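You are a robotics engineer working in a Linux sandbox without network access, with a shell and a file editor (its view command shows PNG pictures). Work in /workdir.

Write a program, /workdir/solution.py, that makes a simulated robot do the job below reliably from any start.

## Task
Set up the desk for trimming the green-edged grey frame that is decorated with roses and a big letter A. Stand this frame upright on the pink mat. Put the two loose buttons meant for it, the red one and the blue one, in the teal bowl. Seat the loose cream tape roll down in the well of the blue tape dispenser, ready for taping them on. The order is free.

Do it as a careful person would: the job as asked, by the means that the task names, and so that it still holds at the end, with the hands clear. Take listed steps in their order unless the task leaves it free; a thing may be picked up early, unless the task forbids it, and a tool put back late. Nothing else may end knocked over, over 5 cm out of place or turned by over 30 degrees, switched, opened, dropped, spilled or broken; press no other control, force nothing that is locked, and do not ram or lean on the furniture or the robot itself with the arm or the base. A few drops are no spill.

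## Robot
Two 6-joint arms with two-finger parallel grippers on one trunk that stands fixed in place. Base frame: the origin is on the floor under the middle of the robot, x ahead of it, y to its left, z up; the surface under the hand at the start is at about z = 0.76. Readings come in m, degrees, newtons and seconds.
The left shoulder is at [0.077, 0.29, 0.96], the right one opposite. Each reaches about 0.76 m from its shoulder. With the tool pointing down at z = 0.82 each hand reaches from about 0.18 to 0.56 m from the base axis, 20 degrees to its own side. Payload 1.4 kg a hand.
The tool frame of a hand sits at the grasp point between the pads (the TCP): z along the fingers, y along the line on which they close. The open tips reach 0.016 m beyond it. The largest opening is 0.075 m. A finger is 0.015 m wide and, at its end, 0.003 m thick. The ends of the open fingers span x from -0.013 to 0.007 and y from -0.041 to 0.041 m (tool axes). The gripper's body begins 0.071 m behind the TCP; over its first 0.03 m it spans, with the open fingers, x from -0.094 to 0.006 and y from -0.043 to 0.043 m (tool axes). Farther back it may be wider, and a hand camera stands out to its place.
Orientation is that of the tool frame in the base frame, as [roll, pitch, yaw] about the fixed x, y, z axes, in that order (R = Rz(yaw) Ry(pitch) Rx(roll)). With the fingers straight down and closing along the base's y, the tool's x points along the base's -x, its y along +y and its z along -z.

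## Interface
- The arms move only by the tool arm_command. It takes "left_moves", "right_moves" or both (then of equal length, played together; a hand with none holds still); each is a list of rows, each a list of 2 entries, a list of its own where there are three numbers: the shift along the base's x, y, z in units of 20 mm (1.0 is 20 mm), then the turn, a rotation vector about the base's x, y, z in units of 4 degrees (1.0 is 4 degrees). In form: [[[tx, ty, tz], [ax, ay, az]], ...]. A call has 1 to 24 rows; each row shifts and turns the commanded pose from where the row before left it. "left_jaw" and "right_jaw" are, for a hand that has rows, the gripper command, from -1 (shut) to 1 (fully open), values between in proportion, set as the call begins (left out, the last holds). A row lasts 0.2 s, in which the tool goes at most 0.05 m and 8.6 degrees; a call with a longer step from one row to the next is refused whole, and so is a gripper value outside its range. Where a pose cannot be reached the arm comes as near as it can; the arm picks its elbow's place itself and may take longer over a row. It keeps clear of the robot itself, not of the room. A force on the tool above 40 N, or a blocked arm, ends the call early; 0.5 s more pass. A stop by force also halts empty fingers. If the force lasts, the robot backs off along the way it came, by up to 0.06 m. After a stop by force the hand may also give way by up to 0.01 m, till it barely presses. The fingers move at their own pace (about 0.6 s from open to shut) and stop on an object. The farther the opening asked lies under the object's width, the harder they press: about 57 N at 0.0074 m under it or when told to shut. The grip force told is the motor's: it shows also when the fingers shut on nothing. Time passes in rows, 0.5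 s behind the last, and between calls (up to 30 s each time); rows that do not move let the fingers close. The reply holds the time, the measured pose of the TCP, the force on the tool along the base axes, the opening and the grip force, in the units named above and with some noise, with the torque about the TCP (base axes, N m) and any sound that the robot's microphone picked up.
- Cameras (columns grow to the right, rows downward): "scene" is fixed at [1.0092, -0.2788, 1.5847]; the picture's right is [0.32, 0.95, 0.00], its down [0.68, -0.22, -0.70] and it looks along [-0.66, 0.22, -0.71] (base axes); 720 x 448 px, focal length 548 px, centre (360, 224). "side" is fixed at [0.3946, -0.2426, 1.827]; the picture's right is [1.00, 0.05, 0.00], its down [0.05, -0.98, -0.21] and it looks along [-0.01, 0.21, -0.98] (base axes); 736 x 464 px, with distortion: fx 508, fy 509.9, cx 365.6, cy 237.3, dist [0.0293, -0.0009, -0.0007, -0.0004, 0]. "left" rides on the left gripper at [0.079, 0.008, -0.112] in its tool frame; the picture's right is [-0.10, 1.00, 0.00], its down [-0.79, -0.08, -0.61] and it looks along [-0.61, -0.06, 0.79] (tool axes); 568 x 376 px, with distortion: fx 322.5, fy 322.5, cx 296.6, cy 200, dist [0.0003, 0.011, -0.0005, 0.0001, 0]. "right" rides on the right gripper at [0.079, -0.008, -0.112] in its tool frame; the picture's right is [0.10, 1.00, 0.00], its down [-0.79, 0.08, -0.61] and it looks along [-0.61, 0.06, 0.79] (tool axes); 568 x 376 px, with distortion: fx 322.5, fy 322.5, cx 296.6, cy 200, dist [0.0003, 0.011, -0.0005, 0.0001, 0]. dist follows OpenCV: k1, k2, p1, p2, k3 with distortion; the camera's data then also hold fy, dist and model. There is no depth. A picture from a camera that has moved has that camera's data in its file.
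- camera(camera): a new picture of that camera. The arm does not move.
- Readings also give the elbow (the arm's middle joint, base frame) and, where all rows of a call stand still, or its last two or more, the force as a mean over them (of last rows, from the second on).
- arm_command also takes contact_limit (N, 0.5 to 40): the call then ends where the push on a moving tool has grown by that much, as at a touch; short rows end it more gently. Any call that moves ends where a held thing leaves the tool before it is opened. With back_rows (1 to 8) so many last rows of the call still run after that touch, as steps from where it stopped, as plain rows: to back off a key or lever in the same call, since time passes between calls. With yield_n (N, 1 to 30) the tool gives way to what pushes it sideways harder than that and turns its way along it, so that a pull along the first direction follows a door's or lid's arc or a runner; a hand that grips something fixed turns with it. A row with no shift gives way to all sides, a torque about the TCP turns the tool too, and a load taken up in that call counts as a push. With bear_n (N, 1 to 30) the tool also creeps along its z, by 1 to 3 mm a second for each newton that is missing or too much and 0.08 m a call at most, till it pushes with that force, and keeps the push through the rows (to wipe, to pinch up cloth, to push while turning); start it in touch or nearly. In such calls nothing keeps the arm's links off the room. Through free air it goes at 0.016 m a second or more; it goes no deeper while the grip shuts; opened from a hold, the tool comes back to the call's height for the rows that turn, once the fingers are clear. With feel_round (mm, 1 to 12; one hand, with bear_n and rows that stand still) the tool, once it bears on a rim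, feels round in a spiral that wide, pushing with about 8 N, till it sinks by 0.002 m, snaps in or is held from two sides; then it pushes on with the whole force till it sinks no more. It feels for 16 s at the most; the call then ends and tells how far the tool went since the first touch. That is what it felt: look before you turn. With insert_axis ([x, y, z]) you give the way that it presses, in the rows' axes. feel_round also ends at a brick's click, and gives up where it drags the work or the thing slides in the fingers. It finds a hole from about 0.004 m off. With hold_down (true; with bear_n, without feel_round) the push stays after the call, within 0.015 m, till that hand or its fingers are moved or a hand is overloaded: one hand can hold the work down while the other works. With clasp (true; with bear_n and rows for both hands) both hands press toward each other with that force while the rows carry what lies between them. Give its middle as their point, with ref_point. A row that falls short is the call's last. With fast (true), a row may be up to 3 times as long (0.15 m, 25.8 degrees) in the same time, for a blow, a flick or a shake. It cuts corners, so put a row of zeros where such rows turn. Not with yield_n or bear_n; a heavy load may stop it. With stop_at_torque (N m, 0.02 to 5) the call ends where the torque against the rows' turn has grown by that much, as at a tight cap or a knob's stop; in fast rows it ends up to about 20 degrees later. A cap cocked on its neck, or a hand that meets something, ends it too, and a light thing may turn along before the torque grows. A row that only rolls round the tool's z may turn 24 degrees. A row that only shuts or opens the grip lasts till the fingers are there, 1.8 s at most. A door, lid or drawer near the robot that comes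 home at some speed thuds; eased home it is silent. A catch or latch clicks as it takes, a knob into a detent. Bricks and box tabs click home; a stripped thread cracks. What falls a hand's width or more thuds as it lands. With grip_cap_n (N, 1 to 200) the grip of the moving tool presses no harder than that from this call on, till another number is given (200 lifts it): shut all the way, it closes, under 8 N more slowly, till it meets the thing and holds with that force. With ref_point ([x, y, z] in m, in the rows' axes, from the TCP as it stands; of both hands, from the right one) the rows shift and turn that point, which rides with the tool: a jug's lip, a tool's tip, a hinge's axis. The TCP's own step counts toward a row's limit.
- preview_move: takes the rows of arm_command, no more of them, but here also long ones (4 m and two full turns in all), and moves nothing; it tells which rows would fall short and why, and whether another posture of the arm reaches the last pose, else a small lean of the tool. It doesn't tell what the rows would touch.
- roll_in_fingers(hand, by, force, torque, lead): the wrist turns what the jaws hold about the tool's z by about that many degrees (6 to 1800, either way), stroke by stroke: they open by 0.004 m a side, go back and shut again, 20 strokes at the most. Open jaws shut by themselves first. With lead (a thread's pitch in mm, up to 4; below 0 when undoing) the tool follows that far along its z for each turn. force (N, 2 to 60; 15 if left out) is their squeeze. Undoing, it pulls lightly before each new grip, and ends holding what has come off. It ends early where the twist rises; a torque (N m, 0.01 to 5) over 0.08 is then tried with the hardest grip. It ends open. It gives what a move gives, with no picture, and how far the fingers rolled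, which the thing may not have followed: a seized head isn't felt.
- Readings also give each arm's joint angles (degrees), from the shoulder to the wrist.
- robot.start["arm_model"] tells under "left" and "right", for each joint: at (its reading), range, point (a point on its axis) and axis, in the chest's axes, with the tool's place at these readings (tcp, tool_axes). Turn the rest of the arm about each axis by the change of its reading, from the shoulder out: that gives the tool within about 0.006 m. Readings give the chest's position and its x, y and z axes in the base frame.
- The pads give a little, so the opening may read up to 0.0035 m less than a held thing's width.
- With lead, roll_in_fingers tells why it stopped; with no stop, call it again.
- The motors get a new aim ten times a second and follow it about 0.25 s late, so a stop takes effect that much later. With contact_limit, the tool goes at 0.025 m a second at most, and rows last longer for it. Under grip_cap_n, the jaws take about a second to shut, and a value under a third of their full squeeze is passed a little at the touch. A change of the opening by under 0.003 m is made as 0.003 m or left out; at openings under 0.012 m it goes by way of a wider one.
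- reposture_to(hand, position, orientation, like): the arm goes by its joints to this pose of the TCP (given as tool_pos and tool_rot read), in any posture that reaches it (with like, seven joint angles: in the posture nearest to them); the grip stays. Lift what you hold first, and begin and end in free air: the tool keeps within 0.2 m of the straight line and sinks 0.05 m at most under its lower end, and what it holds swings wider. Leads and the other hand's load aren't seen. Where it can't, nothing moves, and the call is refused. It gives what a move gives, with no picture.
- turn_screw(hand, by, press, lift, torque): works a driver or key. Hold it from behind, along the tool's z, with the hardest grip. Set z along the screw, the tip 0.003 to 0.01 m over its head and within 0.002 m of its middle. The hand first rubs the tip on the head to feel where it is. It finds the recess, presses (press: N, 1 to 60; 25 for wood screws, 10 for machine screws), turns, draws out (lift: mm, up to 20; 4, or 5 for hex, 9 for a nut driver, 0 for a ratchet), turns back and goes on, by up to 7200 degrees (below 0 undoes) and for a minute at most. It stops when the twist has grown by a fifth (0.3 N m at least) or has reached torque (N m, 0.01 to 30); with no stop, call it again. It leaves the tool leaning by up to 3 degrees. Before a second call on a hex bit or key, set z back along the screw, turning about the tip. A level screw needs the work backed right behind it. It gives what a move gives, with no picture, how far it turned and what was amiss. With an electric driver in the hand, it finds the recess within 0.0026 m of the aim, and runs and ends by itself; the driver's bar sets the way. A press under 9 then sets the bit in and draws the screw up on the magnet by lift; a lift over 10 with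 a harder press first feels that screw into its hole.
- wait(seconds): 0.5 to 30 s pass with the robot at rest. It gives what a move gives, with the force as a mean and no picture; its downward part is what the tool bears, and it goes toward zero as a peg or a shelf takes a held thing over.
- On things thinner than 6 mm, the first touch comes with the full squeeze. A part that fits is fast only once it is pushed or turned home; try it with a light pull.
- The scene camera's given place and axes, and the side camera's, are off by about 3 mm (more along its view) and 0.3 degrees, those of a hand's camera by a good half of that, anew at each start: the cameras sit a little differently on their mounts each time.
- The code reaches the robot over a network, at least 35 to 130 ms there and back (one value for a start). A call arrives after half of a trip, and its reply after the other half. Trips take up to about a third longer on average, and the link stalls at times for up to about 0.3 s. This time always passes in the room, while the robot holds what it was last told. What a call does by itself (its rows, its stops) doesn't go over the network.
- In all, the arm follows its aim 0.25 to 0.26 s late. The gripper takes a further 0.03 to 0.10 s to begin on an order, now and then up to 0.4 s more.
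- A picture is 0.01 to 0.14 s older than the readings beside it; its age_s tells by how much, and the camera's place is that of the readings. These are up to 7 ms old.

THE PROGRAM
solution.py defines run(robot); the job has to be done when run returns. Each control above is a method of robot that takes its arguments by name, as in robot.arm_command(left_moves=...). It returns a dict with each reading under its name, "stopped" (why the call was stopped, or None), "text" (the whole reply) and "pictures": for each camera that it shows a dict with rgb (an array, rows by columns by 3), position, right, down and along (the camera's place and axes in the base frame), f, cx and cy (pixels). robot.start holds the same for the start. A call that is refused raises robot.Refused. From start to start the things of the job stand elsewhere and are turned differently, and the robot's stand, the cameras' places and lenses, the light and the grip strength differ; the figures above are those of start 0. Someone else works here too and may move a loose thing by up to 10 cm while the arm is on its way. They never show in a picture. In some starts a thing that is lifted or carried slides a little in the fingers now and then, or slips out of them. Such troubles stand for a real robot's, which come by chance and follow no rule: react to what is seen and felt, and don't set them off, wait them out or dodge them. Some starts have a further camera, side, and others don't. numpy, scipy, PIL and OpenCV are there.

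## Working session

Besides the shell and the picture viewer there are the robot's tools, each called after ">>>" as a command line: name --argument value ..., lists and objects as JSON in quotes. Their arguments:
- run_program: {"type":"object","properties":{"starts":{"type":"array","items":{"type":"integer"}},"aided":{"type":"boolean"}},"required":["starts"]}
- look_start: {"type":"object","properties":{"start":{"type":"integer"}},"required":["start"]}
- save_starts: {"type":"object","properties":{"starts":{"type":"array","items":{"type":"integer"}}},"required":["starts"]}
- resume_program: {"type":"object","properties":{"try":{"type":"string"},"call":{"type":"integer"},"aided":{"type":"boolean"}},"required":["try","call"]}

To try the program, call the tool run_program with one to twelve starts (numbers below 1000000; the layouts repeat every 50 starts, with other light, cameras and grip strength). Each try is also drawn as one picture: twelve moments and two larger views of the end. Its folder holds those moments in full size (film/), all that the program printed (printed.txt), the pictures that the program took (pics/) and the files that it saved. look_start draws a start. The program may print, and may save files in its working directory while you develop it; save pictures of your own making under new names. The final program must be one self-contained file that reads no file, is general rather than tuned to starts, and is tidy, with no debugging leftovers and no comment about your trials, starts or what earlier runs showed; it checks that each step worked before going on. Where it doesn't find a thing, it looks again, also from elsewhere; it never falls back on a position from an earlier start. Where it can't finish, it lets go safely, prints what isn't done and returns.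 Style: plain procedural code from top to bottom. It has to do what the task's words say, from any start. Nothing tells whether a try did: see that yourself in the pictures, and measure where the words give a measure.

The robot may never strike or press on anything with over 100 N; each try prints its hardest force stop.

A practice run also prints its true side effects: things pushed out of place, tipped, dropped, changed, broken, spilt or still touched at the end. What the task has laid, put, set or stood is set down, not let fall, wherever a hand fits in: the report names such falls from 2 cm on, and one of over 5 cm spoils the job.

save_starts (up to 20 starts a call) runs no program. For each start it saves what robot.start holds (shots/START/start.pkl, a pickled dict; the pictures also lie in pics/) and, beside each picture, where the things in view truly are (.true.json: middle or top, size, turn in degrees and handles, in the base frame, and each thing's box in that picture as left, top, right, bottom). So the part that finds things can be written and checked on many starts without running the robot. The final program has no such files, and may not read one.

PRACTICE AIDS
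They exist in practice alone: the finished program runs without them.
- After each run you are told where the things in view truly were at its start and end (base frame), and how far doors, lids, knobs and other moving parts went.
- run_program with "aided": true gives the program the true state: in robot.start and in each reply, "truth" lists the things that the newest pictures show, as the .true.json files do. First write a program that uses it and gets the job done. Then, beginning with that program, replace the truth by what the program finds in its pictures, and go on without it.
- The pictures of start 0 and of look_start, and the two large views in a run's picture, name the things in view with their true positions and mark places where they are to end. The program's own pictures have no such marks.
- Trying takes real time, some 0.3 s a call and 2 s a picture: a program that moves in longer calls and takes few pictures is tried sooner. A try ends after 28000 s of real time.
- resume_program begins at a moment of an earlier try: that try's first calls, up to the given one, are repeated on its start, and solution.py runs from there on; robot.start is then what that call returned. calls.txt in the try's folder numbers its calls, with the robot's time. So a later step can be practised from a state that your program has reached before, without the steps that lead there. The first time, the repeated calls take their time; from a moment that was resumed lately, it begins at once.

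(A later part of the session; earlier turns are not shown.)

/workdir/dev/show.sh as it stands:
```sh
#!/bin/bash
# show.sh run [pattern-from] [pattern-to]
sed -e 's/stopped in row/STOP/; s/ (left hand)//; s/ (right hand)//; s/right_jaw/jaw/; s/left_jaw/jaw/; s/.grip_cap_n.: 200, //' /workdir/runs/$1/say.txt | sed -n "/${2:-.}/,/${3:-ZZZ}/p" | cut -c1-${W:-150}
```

>>> run_program --starts '[23,9,2,3,4,7,10,13,14,15]' --aided true

```text
start 23: the program ran to its end; ended at 388 s after 249 calls; force stops 0; side effects: tape strip tipped; tape strip was pushed out of place; picture: runs/019_start23/film.png
truly, at the start (base frame, m): decorated letter frame middle [0.319, 0.122, 0.829], turned 94.0 degrees; pink craft mat middle [0.748, 0.183, 0.761], turned -58.0 degrees; button middle [0.558, -0.11, 0.762], turned -16.0 degrees; bead bowl middle [0.709, -0.238, 0.783], turned 63.0 degrees; button middle [0.508, -0.09, 0.762], turned 109.0 degrees; tape roll middle [0.513, 0.071, 0.785], turned 84.0 degrees; tape dispenser well top [0.649, -0.002, 0.77], turned -45.0 degrees; frame strut middle [0.272, 0.114, 0.8], turned to 59.5 degrees (shut 0.0, open 60.0); ink pad middle [0.467, 0.368, 0.768], turned -45.0 degrees; rubber stamp middle [0.361, 0.417, 0.774], turned -45.0 degrees; tape strip middle [0.619, -0.032, 0.816], turned -45.0 degrees; rubber stamp middle [0.4, 0.456, 0.774], turned -40.0 degrees; tape dispenser middle [0.643, -0.007, 0.788], turned -45.0 degrees
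truly, at the end (base frame, m): decorated letter frame middle [0.705, 0.217, 0.831], turned 121.0 degrees; pink craft mat middle [0.748, 0.183, 0.761], turned -58.0 degrees; button middle [0.71, -0.24, 0.772], turned -155.0 degrees; bead bowl middle [0.708, -0.239, 0.783], turned 60.0 degrees; tape roll middle [0.649, -0.002, 0.795], turned 135.0 degrees; tape dispenser well top [0.649, -0.002, 0.77], turned -45.0 degrees; wooden plaque middle [0.286, 0.513, 0.766], turned -42.0 degrees; sanding block middle [0.184, 0.608, 0.775], turned 45.0 degrees; paint dauber middle [0.371, 0.598, 0.801], turned -45.0 degrees; rubber stamp middle [0.361, 0.417, 0.774], turned -45.0 degrees; rubber stamp middle [0.4, 0.456, 0.774], turned -40.0 degrees; sponge middle [0.113, 0.693, 0.776]; bead jar lid middle [0.481, 0.707, 0.849], turned -45.0 degrees; paint palette middle [0.453, 0.552, 0.765], turned -45.0 degrees
truly, parts that move: frame strut turns from 0 (shut) to 60 (open) degrees: 59.5 at the start, 58.4 to 59.9 on the way, 58.4 at the end; middle desk drawer slides from 0 (shut) to 320 (open) mm: 0 at the start, 0 to 0 on the way, 0 at the end; left desk drawer slides from 0 (shut) to 320 (open) mm: 0 at the start, 0 to 0 on the way, 0 at the end; trinket box lid turns from 0 (shut) to 105 (open) degrees: -0 at the start, -0 to -0 on the way, -0 at the end; hole press lever turns from 0 (shut) to 30 (open) degrees: -0 at the start, -0 to -0 on the way, -0 at the end; hole press pin slides from 0 (shut) to 22 (open) mm: -0 at the start, -0 to -0 on the way, -0 at the end
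Done.

start 9: the program ran to its end; ended at 301 s after 185 calls; force stops 0; side effects: none; picture: runs/019_start9/film.png
truly, at the start (base frame, m): decorated letter frame middle [0.422, 0.272, 0.829], turned 105.0 degrees; pink craft mat middle [0.708, -0.05, 0.761], turned -103.0 degrees; button middle [0.544, 0.005, 0.762], turned -96.0 degrees; bead bowl middle [0.426, -0.387, 0.783], turned 41.0 degrees; button middle [0.322, -0.097, 0.762], turned -105.0 degrees; tape roll middle [0.427, 0.095, 0.785], turned -111.0 degrees; tape dispenser well top [0.507, -0.11, 0.77], turned -90.0 degrees; frame strut middle [0.377, 0.256, 0.8], turned to 59.5 degrees (shut 0.0, open 60.0); tape strip middle [0.465, -0.11, 0.816], turned -90.0 degrees; tape dispenser middle [0.5, -0.11, 0.788], turned -90.0 degrees; middle desk drawer middle [0.481, -0.05, 0.653], slid to 0.0 (shut 0.0, open 0.32)
truly, at the end (base frame, m): decorated letter frame middle [0.706, 0.001, 0.831], turned 81.0 degrees; pink craft mat middle [0.708, -0.05, 0.761], turned -103.0 degrees; bead bowl middle [0.426, -0.387, 0.783], turned 41.0 degrees; button middle [0.427, -0.386, 0.772], turned 165.0 degrees; tape roll middle [0.508, -0.11, 0.795], turned -90.0 degrees; tape dispenser well top [0.507, -0.11, 0.77], turned -90.0 degrees; hole press lever middle [0.616, -0.46, 0.895], turned to -0.0 degrees (shut 0.0, open 30.0)
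truly, parts that move: frame strut turns from 0 (shut) to 60 (open) degrees: 59.5 at the start, 59.5 to 59.9 on the way, 59.8 at the end; middle desk drawer slides from 0 (shut) to 320 (open) mm: 0 at the start, 0 to 0 on the way, 0 at the end; hole press lever turns from 0 (shut) to 30 (open) degrees: -0 at the start, -0 to -0 on the way, -0 at the end; hole press pin slides from 0 (shut) to 22 (open) mm: -0 at the start, -0 to -0 on the way, -0 at the end; left desk drawer slides from 0 (shut) to 320 (open) mm: 0 at the start, 0 to 0 on the way, 0 at the end; pencil box lid turns from 0 (shut) to 100 (open) degrees: -0 at the start, -0 to -0 on the way, -0 at the end; right desk drawer slides from 0 (shut) to 320 (open) mm: 0 at the start, 0 to 0 on the way, 0 at the end
Done.

start 2: the program ran to its end; ended at 301 s after 183 calls; force stops 0; side effects: none; picture: runs/019_start2/film.png
truly, at the start (base frame, m): decorated letter frame middle [0.373, 0.296, 0.829], turned 98.0 degrees; pink craft mat middle [0.658, 0.05, 0.761], turned -103.0 degrees; button middle [0.333, 0.194, 0.762], turned -176.0 degrees; bead bowl middle [0.343, -0.201, 0.783], turned -89.0 degrees; button middle [0.346, 0.032, 0.762], turned 117.0 degrees; tape roll middle [0.41, 0.075, 0.785], turned 41.0 degrees; tape dispenser well top [0.457, -0.01, 0.77], turned -90.0 degrees; frame strut middle [0.327, 0.285, 0.8], turned to 59.5 degrees (shut 0.0, open 60.0); tape strip middle [0.415, -0.01, 0.816], turned -90.0 degrees; tape dispenser middle [0.45, -0.01, 0.788], turned -90.0 degrees; chipboard scrap middle [0.54, -0.151, 0.761], turned -65.0 degrees; ink pad middle [0.59, 0.38, 0.768], turned -90.0 degrees; middle desk drawer middle [0.431, 0.05, 0.653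], slid to 0.0 (shut 0.0, open 0.32); chipboard scrap middle [0.532, -0.279, 0.761], turned -20.0 degrees; rubber stamp middle [0.55, 0.49, 0.774], turned -90.0 degrees; hole press lever middle [0.566, -0.36, 0.895], turned to -0.0 degrees (shut 0.0, open 30.0)
truly, at the end (base frame, m): decorated letter frame middle [0.651, 0.104, 0.831], turned 72.0 degrees; pink craft mat middle [0.658, 0.05, 0.761], turned -103.0 degrees; bead bowl middle [0.343, -0.201, 0.783], turned -89.0 degrees; button middle [0.344, -0.202, 0.772], turned 103.0 degrees; tape roll middle [0.458, -0.01, 0.795], turned 90.0 degrees; tape dispenser well top [0.457, -0.01, 0.77], turned -90.0 degrees; embosser crank middle [0.543, -0.64, 0.872], turned to 0.0 degrees (shut 0.0, open 720.0); hole press lever middle [0.566, -0.36, 0.895], turned to -0.0 degrees (shut 0.0, open 30.0)
truly, parts that move: frame strut turns from 0 (shut) to 60 (open) degrees: 59.5 at the start, 59.5 to 59.9 on the way, 59.7 at the end; middle desk drawer slides from 0 (shut) to 320 (open) mm: 0 at the start, 0 to 0 on the way, 0 at the end; hole press lever turns from 0 (shut) to 30 (open) degrees: -0 at the start, -0 to -0 on the way, -0 at the end; embosser crank turns from 0 (shut) to 720 (open) degrees: 0 at the start, 0 to 0 on the way, 0 at the end; hole press pin slides from 0 (shut) to 22 (open) mm: -0 at the start, -0 to -0 on the way, -0 at the end
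Done.

start 3: the program ran to its end; ended at 301 s after 179 calls; force stops 0; side effects: none; picture: runs/019_start3/film.png
truly, at the start (base frame, m): decorated letter frame middle [0.412, 0.291, 0.829], turned 154.0 degrees; pink craft mat middle [0.708, 0.05, 0.761], turned -103.0 degrees; button middle [0.542, 0.126, 0.762], turned -169.0 degrees; bead bowl middle [0.413, -0.233, 0.783], turned 122.0 degrees; button middle [0.34, 0.041, 0.762], turned -178.0 degrees; tape roll middle [0.444, 0.123, 0.785], turned 152.0 degrees; tape dispenser well top [0.507, -0.01, 0.77], turned -90.0 degrees; frame strut middle [0.394, 0.247, 0.8], turned to 59.5 degrees (shut 0.0, open 60.0); tape strip middle [0.465, -0.01, 0.816], turned -90.0 degrees; tape dispenser middle [0.5, -0.01, 0.788], turned -90.0 degrees; chipboard scrap middle [0.59, -0.151, 0.761], turned -65.0 degrees; ink pad middle [0.64, 0.38, 0.768], turned -90.0 degrees; middle desk drawer middle [0.481, 0.05, 0.653], slid to 0.0 (shut 0.0, open 0.32); rubber stamp middle [0.6, 0.49, 0.774], turned -90.0 degrees
truly, at the end (base frame, m): decorated letter frame middle [0.684, 0.099, 0.831], turned 141.0 degrees; pink craft mat middle [0.708, 0.05, 0.761], turned -103.0 degrees; bead bowl middle [0.413, -0.233, 0.783], turned 122.0 degrees; button middle [0.414, -0.236, 0.772], turned -147.0 degrees; tape roll middle [0.507, -0.01, 0.795], turned 91.0 degrees; tape dispenser well top [0.507, -0.01, 0.77], turned -90.0 degrees
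truly, parts that move: frame strut turns from 0 (shut) to 60 (open) degrees: 59.5 at the start, 59.5 to 59.9 on the way, 59.8 at the end; middle desk drawer slides from 0 (shut) to 320 (open) mm: 0 at the start, 0 to 0 on the way, 0 at the end; hole press lever turns from 0 (shut) to 30 (open) degrees: -0 at the start, -0 to -0 on the way, -0 at the end; hole press pin slides from 0 (shut) to 22 (open) mm: -0 at the start, -0 to -0 on the way, -0 at the end
Done.

start 4: the program ran to its end; ended at 378 s after 215 calls; force stops 0; side effects: none; picture: runs/019_start4/film.png
truly, at the start (base frame, m): decorated letter frame middle [0.444, 0.298, 0.829], turned 5.0 degrees; pink craft mat middle [0.708, 0.0, 0.761], turned -103.0 degrees; button middle [0.364, 0.187, 0.762], turned -71.0 degrees; bead bowl middle [0.485, -0.264, 0.783], turned -107.0 degrees; button middle [0.358, -0.088, 0.762], turned 49.0 degrees; tape roll middle [0.434, 0.071, 0.785], turned 157.0 degrees; tape dispenser well top [0.507, -0.06, 0.77], turned -90.0 degrees; tape strip middle [0.465, -0.06, 0.816], turned -90.0 degrees; tape dispenser middle [0.5, -0.06, 0.788], turned -90.0 degrees; frame strut middle [0.436, 0.345, 0.8], turned to 59.5 degrees (shut 0.0, open 60.0); chipboard scrap middle [0.59, -0.201, 0.761], turned -65.0 degrees; middle desk drawer middle [0.481, 0.0, 0.653], slid to 0.0 (shut 0.0, open 0.32); rubber stamp middle [0.6, 0.44, 0.774], turned -90.0 degrees; left desk drawer middle [0.482, 0.55, 0.653], slid to 0.0 (shut 0.0, open 0.32); chipboard scrap middle [0.582, -0.33, 0.761], turned -20.0 degrees; wooden plaque middle [0.615, 0.56, 0.766], turned -87.0 degrees
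truly, at the end (base frame, m): decorated letter frame middle [0.705, 0.051, 0.831], turned 71.0 degrees; pink craft mat middle [0.708, 0.0, 0.761], turned -103.0 degrees; bead bowl middle [0.485, -0.264, 0.783], turned -107.0 degrees; button middle [0.485, -0.266, 0.772], turned 19.0 degrees; tape roll middle [0.507, -0.06, 0.795], turned 90.0 degrees; tape dispenser well top [0.507, -0.06, 0.77], turned -90.0 degrees
truly, parts that move: frame strut turns from 0 (shut) to 60 (open) degrees: 59.5 at the start, 59.5 to 59.9 on the way, 59.7 at the end; middle desk drawer slides from 0 (shut) to 320 (open) mm: 0 at the start, 0 to 0 on the way, 0 at the end; left desk drawer slides from 0 (shut) to 320 (open) mm: 0 at the start, 0 to 0 on the way, 0 at the end; hole press lever turns from 0 (shut) to 30 (open) degrees: -0 at the start, -0 to -0 on the way, -0 at the end; hole press pin slides from 0 (shut) to 22 (open) mm: -0 at the start, -0 to -0 on the way, -0 at the end
Done.

start 7: the program ran to its end; ended at 361 s after 201 calls; force stops 0; side effects: none; picture: runs/019_start7/film.png
truly, at the start (base frame, m): decorated letter frame middle [0.409, 0.205, 0.829], turned -117.0 degrees; pink craft mat middle [0.658, 0.0, 0.761], turned -103.0 degrees; button middle [0.278, 0.066, 0.762], turned -97.0 degrees; bead bowl middle [0.428, -0.348, 0.783], turned 39.0 degrees; button middle [0.384, -0.22, 0.762], turned -136.0 degrees; tape roll middle [0.415, 0.049, 0.785], turned 108.0 degrees; tape dispenser well top [0.457, -0.06, 0.77], turned -90.0 degrees; tape strip middle [0.415, -0.06, 0.816], turned -90.0 degrees; tape dispenser middle [0.45, -0.06, 0.788], turned -90.0 degrees; frame strut middle [0.453, 0.186, 0.8], turned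 to 59.5 degrees (shut 0.0, open 60.0); chipboard scrap middle [0.54, -0.201, 0.761], turned -65.0 degrees; chipboard scrap middle [0.532, -0.33, 0.761], turned -20.0 degrees; middle desk drawer middle [0.431, 0.0, 0.653], slid to 0.0 (shut 0.0, open 0.32); hole press lever middle [0.566, -0.41, 0.895], turned to -0.0 degrees (shut 0.0, open 30.0); self-adhesive rose middle [0.62, -0.28, 0.766], turned -16.0 degrees; self-adhesive rose middle [0.64, -0.235, 0.766], turned -53.0 degrees
truly, at the end (base frame, m): decorated letter frame middle [0.633, 0.0, 0.83], turned 142.0 degrees; pink craft mat middle [0.658, 0.0, 0.761], turned -103.0 degrees; bead bowl middle [0.428, -0.348, 0.783], turned 39.0 degrees; button middle [0.43, -0.348, 0.772], turned 122.0 degrees; tape roll middle [0.458, -0.061, 0.795], turned 92.0 degrees; tape dispenser well top [0.457, -0.06, 0.77], turned -90.0 degrees; hole press lever middle [0.566, -0.41, 0.895], turned to -0.0 degrees (shut 0.0, open 30.0); embosser crank middle [0.543, -0.69, 0.872], turned to 0.0 degrees (shut 0.0, open 720.0)
truly, parts that move: frame strut turns from 0 (shut) to 60 (open) degrees: 59.5 at the start, 59.5 to 59.9 on the way, 59.9 at the end; middle desk drawer slides from 0 (shut) to 320 (open) mm: 0 at the start, 0 to 0 on the way, 0 at the end; hole press lever turns from 0 (shut) to 30 (open) degrees: -0 at the start, -0 to -0 on the way, -0 at the end; embosser crank turns from 0 (shut) to 720 (open) degrees: 0 at the start, 0 to 0 on the way, 0 at the end; hole press pin slides from 0 (shut) to 22 (open) mm: -0 at the start, -0 to -0 on the way, -0 at the end
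Done.

start 10: the program ran to its end; ended at 290 s after 178 calls; force stops 0; side effects: none; picture: runs/019_start10/film.png
truly, at the start (base frame, m): decorated letter frame middle [0.445, 0.241, 0.829], turned -105.0 degrees; pink craft mat middle [0.708, 0.0, 0.761], turned -103.0 degrees; button middle [0.404, -0.05, 0.762], turned 95.0 degrees; bead bowl middle [0.442, -0.325, 0.783], turned 100.0 degrees; button middle [0.299, -0.203, 0.762], turned -93.0 degrees; tape roll middle [0.474, 0.018, 0.785], turned -5.0 degrees; tape dispenser well top [0.507, -0.06, 0.77], turned -90.0 degrees; tape strip middle [0.465, -0.06, 0.816], turned -90.0 degrees; tape dispenser middle [0.5, -0.06, 0.788], turned -90.0 degrees; frame strut middle [0.492, 0.233, 0.8], turned to 59.5 degrees (shut 0.0, open 60.0); chipboard scrap middle [0.59, -0.201, 0.761], turned -65.0 degrees; rubber stamp middle [0.6, 0.44, 0.774], turned -90.0 degrees; left desk drawer middle [0.482, 0.55, 0.653], slid to 0.0 (shut 0.0, open 0.32); chipboard scrap middle [0.582, -0.33, 0.761], turned -20.0 degrees; middle desk drawer middle [0.481, 0.0, 0.653], slid to 0.0 (shut 0.0, open 0.32); wooden plaque middle [0.615, 0.56, 0.766], turned -87.0 degrees
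truly, at the end (base frame, m): decorated letter frame middle [0.674, 0.004, 0.831], turned 149.0 degrees; pink craft mat middle [0.708, 0.0, 0.761], turned -103.0 degrees; bead bowl middle [0.442, -0.325, 0.783], turned 100.0 degrees; button middle [0.444, -0.327, 0.772], turned -19.0 degrees; tape roll middle [0.508, -0.061, 0.795], turned -90.0 degrees; tape dispenser well top [0.507, -0.06, 0.77], turned -90.0 degrees
truly, parts that move: frame strut turns from 0 (shut) to 60 (open) degrees: 59.5 at the start, 58.2 to 59.9 on the way, 58.2 at the end; left desk drawer slides from 0 (shut) to 320 (open) mm: 0 at the start, 0 to 0 on the way, 0 at the end; middle desk drawer slides from 0 (shut) to 320 (open) mm: 0 at the start, 0 to 0 on the way, 0 at the end; hole press lever turns from 0 (shut) to 30 (open) degrees: -0 at the start, -0 to -0 on the way, -0 at the end; hole press pin slides from 0 (shut) to 22 (open) mm: -0 at the start, -0 to -0 on the way, -0 at the end
Done.

start 13: the program ran to its end; ended at 294 s after 176 calls; force stops 0; side effects: none; picture: runs/019_start13/film.png
truly, at the start (base frame, m): decorated letter frame middle [0.316, 0.376, 0.829], turned 27.0 degrees; pink craft mat middle [0.658, 0.05, 0.761], turned -103.0 degrees; button middle [0.29, 0.116, 0.762], turned -127.0 degrees; bead bowl middle [0.429, -0.255, 0.783], turned 174.0 degrees; button middle [0.321, 0.021, 0.762], turned 76.0 degrees; tape roll middle [0.486, 0.095, 0.785], turned 165.0 degrees; tape dispenser well top [0.457, -0.01, 0.77], turned -90.0 degrees; tape strip middle [0.415, -0.01, 0.816], turned -90.0 degrees; tape dispenser middle [0.45, -0.01, 0.788], turned -90.0 degrees; chipboard scrap middle [0.54, -0.151, 0.761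], turned -65.0 degrees; middle desk drawer middle [0.431, 0.05, 0.653], slid to 0.0 (shut 0.0, open 0.32); chipboard scrap middle [0.532, -0.28, 0.761], turned -20.0 degrees; hole press lever middle [0.566, -0.36, 0.895], turned to -0.0 degrees (shut 0.0, open 30.0); ink pad middle [0.59, 0.38, 0.768], turned -90.0 degrees
truly, at the end (base frame, m): decorated letter frame middle [0.658, 0.108, 0.831], turned 70.0 degrees; pink craft mat middle [0.658, 0.05, 0.761], turned -103.0 degrees; bead bowl middle [0.429, -0.255, 0.783], turned 174.0 degrees; button middle [0.429, -0.256, 0.772], turned 75.0 degrees; tape roll middle [0.457, -0.01, 0.795], turned -88.0 degrees; embosser crank middle [0.543, -0.64, 0.872], turned to 0.0 degrees (shut 0.0, open 720.0); hole press lever middle [0.566, -0.36, 0.895], turned to -0.0 degrees (shut 0.0, open 30.0)
truly, parts that move: middle desk drawer slides from 0 (shut) to 320 (open) mm: 0 at the start, 0 to 0 on the way, 0 at the end; hole press lever turns from 0 (shut) to 30 (open) degrees: -0 at the start, -0 to -0 on the way, -0 at the end; hole press pin slides from 0 (shut) to 22 (open) mm: -0 at the start, -0 to -0 on the way, -0 at the end; pencil box lid turns from 0 (shut) to 100 (open) degrees: -0 at the start, -0 to -0 on the way, -0 at the end; left desk drawer slides from 0 (shut) to 320 (open) mm: 0 at the start, 0 to 0 on the way, 0 at the end; frame strut turns from 0 (shut) to 60 (open) degrees: 59.5 at the start, 59.4 to 59.6 on the way, 59.4 at the end; embosser crank turns from 0 (shut) to 720 (open) degrees: 0 at the start, 0 to 0 on the way, 0 at the end
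Done.

start 14: the program ran to its end; ended at 288 s after 176 calls; force stops 0; side effects: none; picture: runs/019_start14/film.png
truly, at the start (base frame, m): decorated letter frame middle [0.423, 0.198, 0.829], turned -5.0 degrees; pink craft mat middle [0.708, -0.05, 0.761], turned -103.0 degrees; button middle [0.398, 0.053, 0.762], turned -176.0 degrees; bead bowl middle [0.494, -0.238, 0.783], turned 172.0 degrees; button middle [0.38, -0.223, 0.762], turned -122.0 degrees; tape roll middle [0.489, 0.03, 0.785], turned -37.0 degrees; tape dispenser well top [0.507, -0.11, 0.77], turned -90.0 degrees; tape strip middle [0.465, -0.11, 0.816], turned -90.0 degrees; frame strut middle [0.423, 0.246, 0.8], turned to 59.5 degrees (shut 0.0, open 60.0); tape dispenser middle [0.5, -0.11, 0.788], turned -90.0 degrees; rubber stamp middle [0.6, 0.39, 0.774], turned -90.0 degrees; chipboard scrap middle [0.59, -0.251, 0.761], turned -65.0 degrees; left desk drawer middle [0.482, 0.5, 0.653], slid to 0.0 (shut 0.0, open 0.32); wooden plaque middle [0.615, 0.51, 0.766], turned -87.0 degrees; middle desk drawer middle [0.481, -0.05, 0.653], slid to 0.0 (shut 0.0, open 0.32); chipboard scrap middle [0.582, -0.38, 0.761], turned -20.0 degrees
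truly, at the end (base frame, m): decorated letter frame middle [0.701, -0.005, 0.831], turned 71.0 degrees; pink craft mat middle [0.708, -0.05, 0.761], turned -103.0 degrees; bead bowl middle [0.494, -0.238, 0.783], turned 172.0 degrees; button middle [0.495, -0.241, 0.772], turned -169.0 degrees; tape roll middle [0.507, -0.11, 0.795], turned -88.0 degrees; tape dispenser well top [0.507, -0.11, 0.77], turned -90.0 degrees
truly, parts that move: frame strut turns from 0 (shut) to 60 (open) degrees: 59.5 at the start, 59.4 to 59.9 on the way, 59.4 at the end; left desk drawer slides from 0 (shut) to 320 (open) mm: 0 at the start, 0 to 0 on the way, 0 at the end; middle desk drawer slides from 0 (shut) to 320 (open) mm: 0 at the start, 0 to 0 on the way, 0 at the end; hole press lever turns from 0 (shut) to 30 (open) degrees: -0 at the start, -0 to -0 on the way, -0 at the end; hole press pin slides from 0 (shut) to 22 (open) mm: -0 at the start, -0 to -0 on the way, -0 at the end; pencil box lid turns from 0 (shut) to 100 (open) degrees: -0 at the start, -0 to -0 on the way, -0 at the end
Done.

start 15: the program ran to its end; ended at 385 s after 229 calls; force stops 0; side effects: none; picture: runs/019_start15/film.png
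truly, at the start (base frame, m): decorated letter frame middle [0.346, 0.258, 0.829], turned 29.0 degrees; pink craft mat middle [0.608, 0.0, 0.761], turned -103.0 degrees; button middle [0.223, 0.005, 0.762], turned 7.0 degrees; bead bowl middle [0.305, -0.198, 0.783], turned 175.0 degrees; button middle [0.234, -0.084, 0.762], turned 172.0 degrees; tape roll middle [0.312, 0.106, 0.785], turned -40.0 degrees; tape dispenser well top [0.407, -0.06, 0.77], turned -90.0 degrees; tape strip middle [0.365, -0.06, 0.816], turned -90.0 degrees; hole press lever middle [0.516, -0.41, 0.895], turned to -0.0 degrees (shut 0.0, open 30.0); tape dispenser middle [0.4, -0.06, 0.788], turned -90.0 degrees; chipboard scrap middle [0.482, -0.329, 0.761], turned -20.0 degrees; chipboard scrap middle [0.49, -0.201, 0.761], turned -65.0 degrees; self-adhesive rose middle [0.57, -0.28, 0.766], turned -16.0 degrees; hole press middle [0.553, -0.41, 0.81], turned -90.0 degrees; waxed backing card middle [0.58, -0.257, 0.76], turned -98.0 degrees; middle desk drawer middle [0.381, 0.0, 0.653], slid to 0.0 (shut 0.0, open 0.32)
truly, at the end (base frame, m): decorated letter frame middle [0.601, 0.051, 0.831], turned 70.0 degrees; pink craft mat middle [0.608, 0.0, 0.761], turned -103.0 degrees; button middle [0.307, -0.201, 0.769], turned -39.0 degrees; bead bowl middle [0.305, -0.198, 0.783], turned 175.0 degrees; button middle [0.302, -0.2, 0.772], turned 65.0 degrees; tape roll middle [0.408, -0.06, 0.795], turned -90.0 degrees; tape dispenser well top [0.407, -0.06, 0.77], turned -90.0 degrees; hole press lever middle [0.516, -0.41, 0.895], turned to -0.0 degrees (shut 0.0, open 30.0); embosser crank middle [0.493, -0.69, 0.872], turned to 0.0 degrees (shut 0.0, open 720.0); rubber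 stamp middle [0.5, 0.44, 0.774], turned -90.0 degrees
truly, parts that move: hole press lever turns from 0 (shut) to 30 (open) degrees: -0 at the start, -0 to -0 on the way, -0 at the end; middle desk drawer slides from 0 (shut) to 320 (open) mm: 0 at the start, 0 to 0 on the way, 0 at the end; embosser crank turns from 0 (shut) to 720 (open) degrees: 0 at the start, 0 to 0 on the way, 0 at the end; frame strut turns from 0 (shut) to 60 (open) degrees: 59.5 at the start, 59.5 to 59.9 on the way, 59.7 at the end; hole press pin slides from 0 (shut) to 22 (open) mm: -0 at the start, -0 to -0 on the way, -0 at the end; left desk drawer slides from 0 (shut) to 320 (open) mm: 0 at the start, 0 to 0 on the way, 0 at the end
Done.
```

```bash
cd /workdir/dev; for s in 23 9 2 3 4 7 10 13 14 15; do echo "== $s"; ./show.sh 019_start$s | grep -E '^PLAN|^down|blocked|loose|setback|FAILED|True|UNPL' | sed -e 's/place.*skew/skew/' | cut -c1-120; done
```

```text
== 23
PLAN roll right final 5.0 skew [15.  2. 15.] q [ 42.  65.  47.  41. 109.  30.] [ 24.  70.  41.  25.  75. -11.]
refit roll [512.7  -5.1 785.5] yaw 95 err [ 2.7  1.9 -0.5] 0.9 [0.03 1.68] True
setback
PLAN roll right final 6.5 skew [15.  0.  0.] q [ 36.  50.  76.  26. 109.  29.] [ 24.  68.  44.  23.  75. -11.]
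down 0.3 [-0.1  2.1 -0.3]
blocked [ 1.5 -0.3 77.2] true [ 3.6 -0.7 76. ] strip [[0.816, 0.816]]
down [-1.5  1.5 45.9] 11.5 true [ 0.1  1.4 46. ] strip [[0.78, 0.817]]
loose roll [651.4   1.6 795.6] yaw 134 err [2.4 3.6 0.6] -1.0 [1.54]
PLAN frame left final 6.6 skew [0. 0. 0.] q [ 58.  -9. 148.  23. 123. -31.] [ 16.  62.  44.  46. 117. -48.]
down 6.4
PLAN blue button right final 6.3 skew [0. 0. 0.] q [24. 61. 57. 53. 96. 26.] [ 6. 71. 45. 23. 95.  7.]
down -0.8 [-0.7  1.   0.9]
down -0.9
PLAN red button right STOPOVER 4.3 skew [  0.   0. 135.] q [  29.   68.   49.   63.  103. -104.] [ 50.  62.  61.  58. 10
down 1.0 [ 1.4 -1.7 -0.7]
down 0.5
PLAN red button right final 5.6 skew [0. 0. 0.] q [  46.   64.   54.   65.   91. -102.] [ 7. 71. 45. 21. 96.  7.]
down -0.9 [-0.1  1.   0.9]
down 1.0
== 9
PLAN roll right final 7.7 skew [-15.  -0.  -0.] q [ 55.  61.  52.  55. 122.  66.] [24. 43. 77. 39. 97. 17.]
down 0.1 [ 1.2 -0.2 -1. ]
down [ 0.5  0.2 52. ] 8.9 true [ 0.  0. 54.] strip [[0.811, 0.816]]
loose roll [ 504.  -113.8  796.5] yaw 90 err [-4.  -3.8  1.5] 0.3 [1.8]
PLAN frame right final 6.1 skew [0. 0. 0.] q [ 62.  46.  75.   9.  93. -61.] [ 27.  52.  64.  14.  85. -68.]
down 2.0
PLAN red button right final 6.7 skew [ 0.  0. 15.] q [34. 66. 49. 40. 97. 11.] [ -8.  33. 104.  44. 113.  91.]
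down -4.5 [2.5 0.7 3.8]
down 1.3
PLAN blue button right final 7.0 skew [0. 0. 0.] q [ 34.  34. 109.  35.  89.  28.] [-20.  35. 102.  40.  89.  64.]
down -3.1 [-0.5  0.2  3.1]
down 0.1
== 2
PLAN roll left final 7.8 skew [0. 0. 0.] q [ 29.  34. 100.  31.  81. -16.] [37. 53. 61. 54. 99. 38.]
refit frame [321.6 276.8 829. ] yaw 97 err [  5.6 -11.2   0. ] -0.9 [0.57 1.56] True
setback
PLAN roll left final 7.9 skew [0. 0. 0.] q [ 30.  35.  99.  31.  81. -14.] [37. 54. 59. 54. 99. 38.]
down 0.1 [-0.9  0.4  0.2]
down [ 0.9 -0.9 51.7] 9.1 true [ 0. -1. 53.] strip [[0.81, 0.816]]
loose roll [459.6 -17.8 796.2] yaw 90 err [ 1.6 -7.8  1.2] -0.5 [1.67]
PLAN frame left final 6.4 skew [0. 0. 0.] q [ 41. -19. 154.  21. 116. -45.] [ 27.  45.  77.  24.  92. -81.]
down -0.6
PLAN red button left final 6.9 skew [0. 0. 0.] q [ 18.  24. 126.  23.  91.  21.] [58. 64. 51. 40. 87.  1.]
down 2.0 [-1.4 -1.4 -1.8]
down 0.5
PLAN blue button right final 7.0 skew [  0.   0. 120.] q [ 54.  51.  77.  53.  91. -63.] [ 27.  23. 123.  36.  91. -75.]
down -0.6 [-1.3  0.5  0.6]
down -0.5
== 3
PLAN roll right final 7.7 skew [-15.  -0.  -0.] q [ 46.  51.  73.  22.  79. -15.] [ 34.  57.  51.  54. 100.  32.]
down -1.9 [ 2.1 -0.5  0.9]
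down [-1.2 -1.7 50.3] 8.8 true [ 0. -1. 52.] strip [[0.81, 0.816]]
loose roll [508.4  -9.7 796.3] yaw 90 err [1.4 0.3 1.3] -0.7 [1.79]
PLAN frame left final 6.3 skew [0. 0. 0.] q [ 28. -11. 150.   5. 126. -21.] [ 30.  49.  67.  22. 119. -31.]
down -2.8
PLAN red button left final 5.5 skew [ 0.  0. 90.] q [ 16.  61.  57.  61.  93. 105.] [ 52.  69.  46.  24.  66. -29.]
down -2.3 [ 0.3 -0.6  2.3]
down 0.6
PLAN blue button right final 7.0 skew [ 0.  0. 30.] q [49. 57. 65. 57. 89. 19.] [ 16.  37.  99.  43.  89. -44.]
down -0.4 [-0.2  0.7  0.4]
down -0.5
== 4
PLAN roll right final 7.7 skew [15.  0. -0.] q [ 41.  46.  82.  24.  77. -24.] [ 29.  55.  58.  54. 101.  25.]
down 0.7 [-0.8 -0.  -0.2]
down [-1.3  0.8 51.4] 8.7 true [ 0.  0. 52.] strip [[0.81, 0.816]]
loose roll [501.2 -54.4 796.2] yaw 90 err [-5.8  5.6  1.2] -0.0 [1.75]
PLAN frame left final 6.7 skew [0. 0. 0.] q [-24.  24. 106.  47.  50. -11.] [ 27.  57.  53.  32. 110.  97.]
down -3.2
PLAN red button right final 6.1 skew [ 0.  0. 30.] q [ 61.  60.  65.  27. 109.  24.] [ 11.  32. 113.  10. 115.  33.]
down -2.3 [ 1.8 -0.8  1.4]
setback
PLAN red button right final 6.3 skew [ 0.  0. 75.] q [ 54.  66.  52.  32.  79. -20.] [  1.  31. 115.   6.  75. -26.]
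down -1.8 [ 1.7 -1.7  1. ]
down 0.5
PLAN blue button right final 7.0 skew [ 0.  0. 75.] q [ 39.  44.  92.  48.  91. -38.] [  8.  55.  67.  62.  92. -38.]
down -2.4 [-1.7 -1.6  2.4]
down 0.2
== 7
PLAN roll right final 7.7 skew [-30.   0.   0.] q [ 49.  37. 102.   8. 109.  29.] [29. 50. 64. 59. 94. 31.]
setback
PLAN roll left final 7.6 skew [-15.  -0.  -0.] q [ 48.  29. 114.  10. 129.  56.] [ 47.  49.  68.  39. 111.  44.]
down 1.4 [-0.9  0.  -1. ]
down [-0.7 -0.8 49.2] 11.1 true [ 0. -1. 50.] strip [[0.809, 0.816]]
loose roll [460.3 -56.8 796.4] yaw 90 err [2.3 4.2 1.4] -1.8 [1.86]
PLAN frame right final 5.2 skew [0. 0. 0.] q [37. 53. 64. 26. 44. 10.] [ 37.  40.  90.   5. 125.  80.]
down 1.3
PLAN red button right final 6.8 skew [0. 0. 0.] q [53. 51. 77. 53. 89. 56.] [ -1.  34. 105.  43.  90. -88.]
down -1.5 [0.1 0.6 1.5]
down 1.4
PLAN blue button right final 6.7 skew [0. 0. 0.] q [ 12.  38. 103.  42.  89.  14.] [-15.  35. 104.  43.  90.  93.]
down -1.7 [-0.1  0.1  1.7]
down -0.5
== 10
PLAN roll right final 7.6 skew [0. 0. 0.] q [ 32.  60.  54.  55.  67. -52.] [ 29.  48.  72.  41. 104.  25.]
down 1.3 [-0.7 -0.5 -1.1]
down [ 0.4  0.7 52.5] 8.8 true [ 0.  0. 53.] strip [[0.81, 0.816]]
loose roll [503.2 -54.2 796.6] yaw 89 err [-4.8  6.8  1.6] -1.2 [1.91]
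PLAN frame right final 5.3 skew [0. 0. 0.] q [ 35.  66.  61. -14.  42.  26.] [ 38.  57.  77. -16. 147.  57.]
refit frame [437.9 249.7 829. ] yaw -104 err [-7.1  8.7  0. ] 1.1 [1.26 1.42] True
down -0.8
PLAN red button right final 6.6 skew [  0.   0. 150.] q [  44.   46.   92.   45.  102. -107.] [  1.  41.  94.  52.  86. 
down -0.9 [-0.7 -0.5  0.8]
down -0.4
PLAN blue button right final 7.0 skew [0. 0. 0.] q [ 17.  29. 120.  38.  90.  16.] [  2.  45.  87.  56.  90. -74.]
down -0.8 [0.1 0.1 0.8]
down 0.5
== 13
PLAN roll left final 7.8 skew [15.  0. -0.] q [ 30.  52.  66.  60.  84. -78.] [ 40.  49.  68.  47. 101.  37.]
down -3.4 [ 0.3 -2.4  3.4]
down [ 0.  -0.5 53.8] 7.2 true [-1. -1. 55.] strip [[0.81, 0.816]]
loose roll [450.5 -13.1 796.4] yaw 90 err [-6.5 -3.1  1.4] -1.7 [1.7]
PLAN frame left final 5.6 skew [0. 0. 0.] q [-54.   2. 132.  49.  48. -25.] [ 23.  38.  85.  17. 105.  90.]
down -4.2
PLAN red button right final 7.0 skew [0. 0. 0.] q [56. 61. 58. 61. 88. 59.] [ 12.  38.  98.  46.  89. -60.]
down -2.6 [0.2 0.7 2.6]
down -0.2
PLAN blue button right final 6.9 skew [ 0.  0. 75.] q [ 52.  51.  78.  52.  88. -20.] [ 12.  38.  98.  45.  89. -60.]
down -2.2 [0.2 0.8 2.2]
down -0.3
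== 14
PLAN roll right final 7.9 skew [15. -0.  0.] q [ 36.  54.  66.  37.  82. -12.] [22. 55. 56. 60. 93. 25.]
down -0.1 [ 1.9  1.3 -0.8]
down [-0.1  0.1 52.7] 6.9 true [ 1.  1. 52.] strip [[0.811, 0.816]]
loose roll [ 505.2 -113.1  796.3] yaw 91 err [-1.8 -3.1  1.3] -0.8 [1.18]
PLAN frame left final 6.3 skew [0. 0. 0.] q [ -6.  31.  97.  59.  53. -16.] [28. 64. 41. 34. 95. 95.]
down -0.2
PLAN red button right final 6.6 skew [ 0.  0. 75.] q [ 46.  56.  66.  47.  83. -25.] [  8.  43.  87.  40.  82. -33.]
down -1.9 [2.3 0.8 1.4]
down -2.0
PLAN blue button right final 7.0 skew [  0.   0. 105.] q [ 21.  29. 119.  32.  89. -81.] [ 12.  52.  72.  56.  89. -45.]
down -1.3 [ 0.2 -0.5  1.3]
down -0.2
== 15
PLAN roll left final 8.0 skew [0. 0. 0.] q [ 37.  18. 122.  35.  99.  85.] [47. 55. 54. 59. 96. 44.]
down -0.4 [0.5 1.5 0.3]
down [ 0.4 -0.2 49.3] 9.0 true [-0.  0. 50.] strip [[0.81, 0.816]]
loose roll [408.1 -60.7 797.1] yaw 90 err [ 0.1 -0.7  2.1] -0.1 [1.45]
PLAN frame left final 6.6 skew [0. 0. 0.] q [-24.  -5. 140.  38.  51.   4.] [28. 31. 98.  8. 94. 94.]
down -3.1
PLAN red button right final 7.1 skew [0. 0. 0.] q [ 51.  37. 104.  45.  88.  54.] [ 28.  19. 130.  38.  88. -89.]
setback
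PLAN red button right final 7.4 skew [  0.   0. 135.] q [ 52.  44.  92.  51.  88. -80.] [ 27.  23. 124.  40.  88. -60.]
down 0.2 [-0.3 -1.7 -0.2]
down -1.1
PLAN blue button right final 7.0 skew [ 0.  0. 60.] q [ 48.  30. 117.  39.  88.  -9.] [ 15.  27. 118.  41.  88.  33.]
down 7.4 [-0.5 -1.  -7.4]
down 7.4 [-0.5 -1.  -7.4]
down 7.1 [ 0.1 -0.5 -7.1]
setback
PLAN blue button right final 7.2 skew [ 0.  0. 90.] q [ 53.  30. 120.  36.  89. -34.] [ 15.  29. 116.  42.  89.  33.]
down 1.0 [-1.9 -1.3 -1. ]
down -0.0
```

```bash
cd /workdir/dev; W=175 ./show.sh 019_start23 '^took roll' '^seated' | head -110
```

```text
took roll right
  #43 t=92.2 r n=9  [0.5099, -0.0121, 0.855] F [0.1, -0.2, -2.7] gap 0.0181 54.3  
  #44 t=96.2 r n=13  [0.6491, -0.007, 0.873] F [7.2, 4.3, 1.7] gap 0.0181 54.1  
  #45 t=97.8 r n=5  [0.6474, -0.008, 0.8661] F [0.6, 0.4, 0.7] gap 0.0181 54.4  
  pic#46 r  q=0.68 a=603 chi=10 [-1.6  2.5 -0.4 -0.6  0.6 -0. ]
refit dispenser [646.6  -3.  788. ] yaw 44 err [3.6 4.  0. ] -1.1 [1.14 0.71] False
regauge roll [648.1   1.6 847.2] yaw 135 err [2.1 3.6 1.2] -0.0 [1.17 1.18] [ 0.8  0.3 -1.3  1.1  0.  -4.4]
  #49 t=100.7 r n=7  [0.6504, -0.0062, 0.8926] F [-4.9, -2.0, -1.9] gap 0.0181 54.4  
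  #50 t=102.7 r n=7  [0.6487, -0.0104, 0.8678] F [-3.5, -0.5, -0.6] gap 0.0181 53.4  
  #51 t=104.6 r n=7  [0.6515, -0.0045, 0.8831] F [13.0, 5.0, -1.3] gap 0.0181 53.6  
  #52 t=106.6 r n=5  [0.6499, -0.0066, 0.8882] F [6.8, 3.1, -1.2] gap 0.0181 53.6  
  #53 t=108.4 r n=6  [0.6508, -0.0079, 0.8771] F [-2.2, 0.1, 1.0] gap 0.0181 54.2  
  #54 t=109.8 r n=4  [0.6513, -0.0078, 0.877] F [-4.1, -2.0, -0.6] gap 0.0181 54.1  
  step [ 0.3 -0.9 98.5] true [ 1.5 -1.4 98. ] strip [[0.816, 0.816]]
  #55 t=111.3 r n=5  [0.6508, -0.008, 0.8735] F [-2.6, -0.6, 1.0] gap 0.0181 54.1  
  step [-0.1 -0.7 94.4] true [ 2.9 -1.4 95. ] strip [[0.816, 0.816]]
  #56 t=112.9 r n=5  [0.6508, -0.008, 0.8733] F [-1.6, -0.9, 0.4] gap 0.0181 53.8  
  pic#57 r  q=0.69 a=590 chi=2 [ 1.2  1.   0.1 -0.1 -0.  -0. ]
  #58 t=114.5 r n=4  [0.6469, -0.0096, 0.864] F [0.1, 0.7, 0.1] gap 0.0181 54.4  
  step [-2.7 -0.2 85.9] true [-1.3 -0.  85. ] strip [[0.816, 0.816]]
  #59 t=116.1 r n=5  [0.6469, -0.0097, 0.864] F [-0.2, 0.0, -0.3] gap 0.0181 53.6  
  pic#60 r  q=0.69 a=596 chi=2 [ 0.5  0.6  0.4 -0.1  0.2 -0. ]
  #61 t=117.7 r n=4  [0.6492, -0.0082, 0.8655] F [-1.3, 0.3, -1.2] gap 0.0181 53.9  
  step [ 0.6  0.1 87.3] true [ 1.5 -1.4 87. ] strip [[0.816, 0.816]]
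  #62 t=119.2 r n=5  [0.6492, -0.0082, 0.8655] F [-0.9, -0.8, -0.5] gap 0.0181 53.8  
  pic#63 r  q=0.69 a=576 chi=1 [ 0.4 -0.4  0.4 -0.1  0.1  0. ]
  #64 t=120.9 r n=4  [0.6467, -0.0084, 0.8619] F [1.7, 1.3, 0.0] gap 0.0181 54.2  
  step [-1.9  1.7 82.9] true [-0.6  0.7 83. ] strip [[0.816, 0.816]]
  #65 t=122.4 r n=5  [0.6467, -0.0084, 0.8619] F [1.4, 0.7, 0.1] gap 0.0181 53.9  
  pic#66 r  q=0.68 a=574 chi=1 [ 0.3  0.3  0.2 -0.1  0.1 -0.1]
  #67 t=124.1 r n=4  [0.6486, -0.0087, 0.8614] F [2.7, -0.3, 0.2] gap 0.0181 54.4  
  step [-0.7 -0.9 82.8] true [ 0.8 -0.7 82. ] strip [[0.816, 0.816]]
near [-0.7 -0.9 82.8] true [ 0.8 -0.7 82. ] strip [[0.816, 0.816]]
  #68 t=125.4 r n=4  [0.6494, -0.0086, 0.8617] F [6.6, 2.8, 0.0] gap 0.0181 53.9  
  step [ 0.2 -0.9 83. ] true [ 1.5 -1.4 83. ] strip [[0.816, 0.816]]
  #69 t=127.2 r n=5  [0.6496, -0.0077, 0.8552] F [-9.8, -4.2, 1.2] gap 0.0181 53.7  
  step [ 1.5 -0.3 77.2] true [ 3.6 -0.7 76. ] strip [[0.816, 0.816]]
blocked [ 1.5 -0.3 77.2] true [ 3.6 -0.7 76. ] strip [[0.816, 0.816]]
  #70 t=129.0 r n=6  [0.6466, -0.0082, 0.8631] F [1.9, 1.4, -2.4] gap 0.0181 53.9  
  #71 t=130.4 r n=4  [0.6477, -0.0069, 0.8756] F [12.1, 5.4, -0.8] gap 0.0181 54.0  
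  #72 t=131.9 r n=5  [0.6476, -0.007, 0.8753] F [4.8, 1.5, -0.8] gap 0.0181 53.6  
  pic#73 r  q=0.70 a=621 chi=6 [-0.3 -1.7 -1.2 -0.1 -0.  -0.2]
refit dispenser [645.5  -2.7 788. ] yaw 44 err [2.5 4.3 0. ] -0.6 [1.28 0.67] False
regauge roll [650.1   0.8 855.1] yaw 134 err [1.1 3.8 0.1] 0.1 [1.12 1.14] [ 1.3 -0.2  0.1 -7.8 -0.   3.5]
  #76 t=134.4 r n=4  [0.6461, -0.0057, 0.8781] F [3.2, 1.2, -0.5] gap 0.0181 54.3  
  step [-1.7  0.8 97.9] true [-0.6  0.7 97. ] strip [[0.816, 0.816]]
  #77 t=135.9 r n=5  [0.6478, -0.0047, 0.8741] F [3.3, 1.3, 1.3] gap 0.0181 54.4  
  step [ 0.   0.1 94.1] true [ 2.9 -0.  95. ] strip [[0.816, 0.816]]
  #78 t=137.6 r n=5  [0.6477, -0.0047, 0.874] F [3.4, 1.3, 0.7] gap 0.0181 54.4  
  pic#79 r  q=0.68 a=579 chi=3 [ 1.7  0.2  0.5 -0.2  0.1 -0.1]
  #80 t=139.2 r n=4  [0.644, -0.0062, 0.8705] F [3.6, 0.5, 0.1] gap 0.0181 54.1  
  step [-2.5  1.4 90.6] true [-0.6  2.1 90. ] strip [[0.816, 0.816]]
  #81 t=140.8 r n=5  [0.6439, -0.0062, 0.8703] F [1.0, 1.0, 1.1] gap 0.0181 54.0  
  pic#82 r  q=0.68 a=593 chi=1 [ 0.3 -0.1  0.4 -0.1  0.1 -0.1]
  #83 t=142.5 r n=4  [0.6456, -0.0039, 0.8722] F [2.0, 0.6, 0.0] gap 0.0181 54.3  
  step [ 0.3  2.  93.1] true [ 2.2  2.1 92. ] strip [[0.816, 0.816]]
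  #84 t=144.1 r n=5  [0.6455, -0.0038, 0.8722] F [1.4, 0.1, 0.0] gap 0.0181 54.2  
  pic#85 r  q=0.67 a=573 chi=1 [ 0.5 -0.2  0.  -0.1  0.1  0. ]
  #86 t=145.8 r n=4  [0.6454, -0.0054, 0.8704] F [2.7, 1.2, -0.8] gap 0.0181 54.0  
  step [-1.   0.4 90.9] true [ 0.8  0.7 90. ] strip [[0.816, 0.816]]
  #87 t=147.3 r n=5  [0.6453, -0.0054, 0.8704] F [3.3, 1.0, -0.5] gap 0.0181 53.6  
  pic#88 r  q=0.66 a=522 chi=1 [ 0.2  0.3  0.6 -0.1  0.1  0. ]
near [-0.8  0.6 91.2] true [ 0.8  0.7 90. ] strip [[0.816, 0.816]]
  #89 t=149.2 r n=5  [0.6457, -0.0057, 0.8641] F [-0.5, 0.4, 1.4] gap 0.0181 54.3  
  step [-0.4  0.2 85.3] true [ 1.5  1.4 85. ] strip [[0.816, 0.816]]
  #90 t=151.0 r n=6  [0.6445, -0.0057, 0.849] F [-1.5, -0.3, 1.7] gap 0.0181 53.6  
  step [-1.1  1.5 69.2] true [ 0.8  2.1 70. ] strip [[0.816, 0.816]]
  #91 t=152.5 r n=5  [0.6444, -0.0057, 0.8487] F [1.1, -0.2, 1.7] gap 0.0181 54.4  
  pic#92 r  q=0.73 a=542 chi=2 [ 0.2  0.9  1.  -0.2  0.1 -0.2]
near [-0.8  1.8 69.7] true [ 0.8  2.1 69. ] strip [[0.816, 0.816]]
  #93 t=154.6 r n=6  [0.6456, -0.0054, 0.8363] F [-0.3, 0.4, 1.7] gap 0.0181 53.9  
  step [ 0.5  1.1 58.2] true [ 2.2  0.7 57. ] strip [[0.815, 0.817]]
  #94 t=156.1 r n=5  [0.6446, -0.0063, 0.8251] F [-1.5, -0.3, 1.7] gap 0.0177 53.6  
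  step [-1.5  1.5 45.9] true [ 0.1  1.4 46. ] strip [[0.78, 0.817]]
  #95 t=157.5 r n=4  [0.6446, -0.0063, 0.825] F [-0.7, -0.5, 1.9] gap 0.0177 53.8  
  step [-1.5  1.5 45.9] true [ 0.1  1.4 46. ] strip [[0.78, 0.817]]
down [-1.5  1.5 45.9] 11.5 true [ 0.1  1.4 46. ] strip [[0.78, 0.817]]
  #96 t=158.7 r n=2 {'jaw': -0.33333333333333326} [0.643, -0.0068, 0.8231] F [-5.4, -2.6, 0.6] gap 0.0247 0.0  
  #97 t=160.2 r n=5  [0.6429, -0.0068, 0.823] F [-4.9, -2.8, 1.1] gap 0.0247 0.2  
  pic#98 r  q=0.78 a=396 chi=9 [-0.6 -2.2 -1.1  0.4 -0.2  0.1]
loose roll [651.4   1.6 795.6] yaw 134 err [2.4 3.6 0.6] -1.0 [1.54]
  #99 t=161.7 r n=2 {'jaw': -0.040000000000000036} [0.643, -0.007, 0.8229] F [-5.2, -3.2, 0.7] gap 0.0357 0.0  
  #100 t=164.5 r n=11  [0.6128, -0.0363, 0.8568] F [7.3, 2.4, -1.8] gap 0.0357 0.0  
  #101 t=165.3 r n=1  [0.6127, -0.0363, 0.8567] F [6.1, 3.4, -0.3] gap 0.0357 0.0  
  pic#102 r  q=0.89 a=712 chi=8 [-0.9  4.   0.7 -0.3  0.2 -0.2]
seated roll [652.    2.  795.3] yaw 134 err [3.  4.  0.3] -1.4 [1.7]
```

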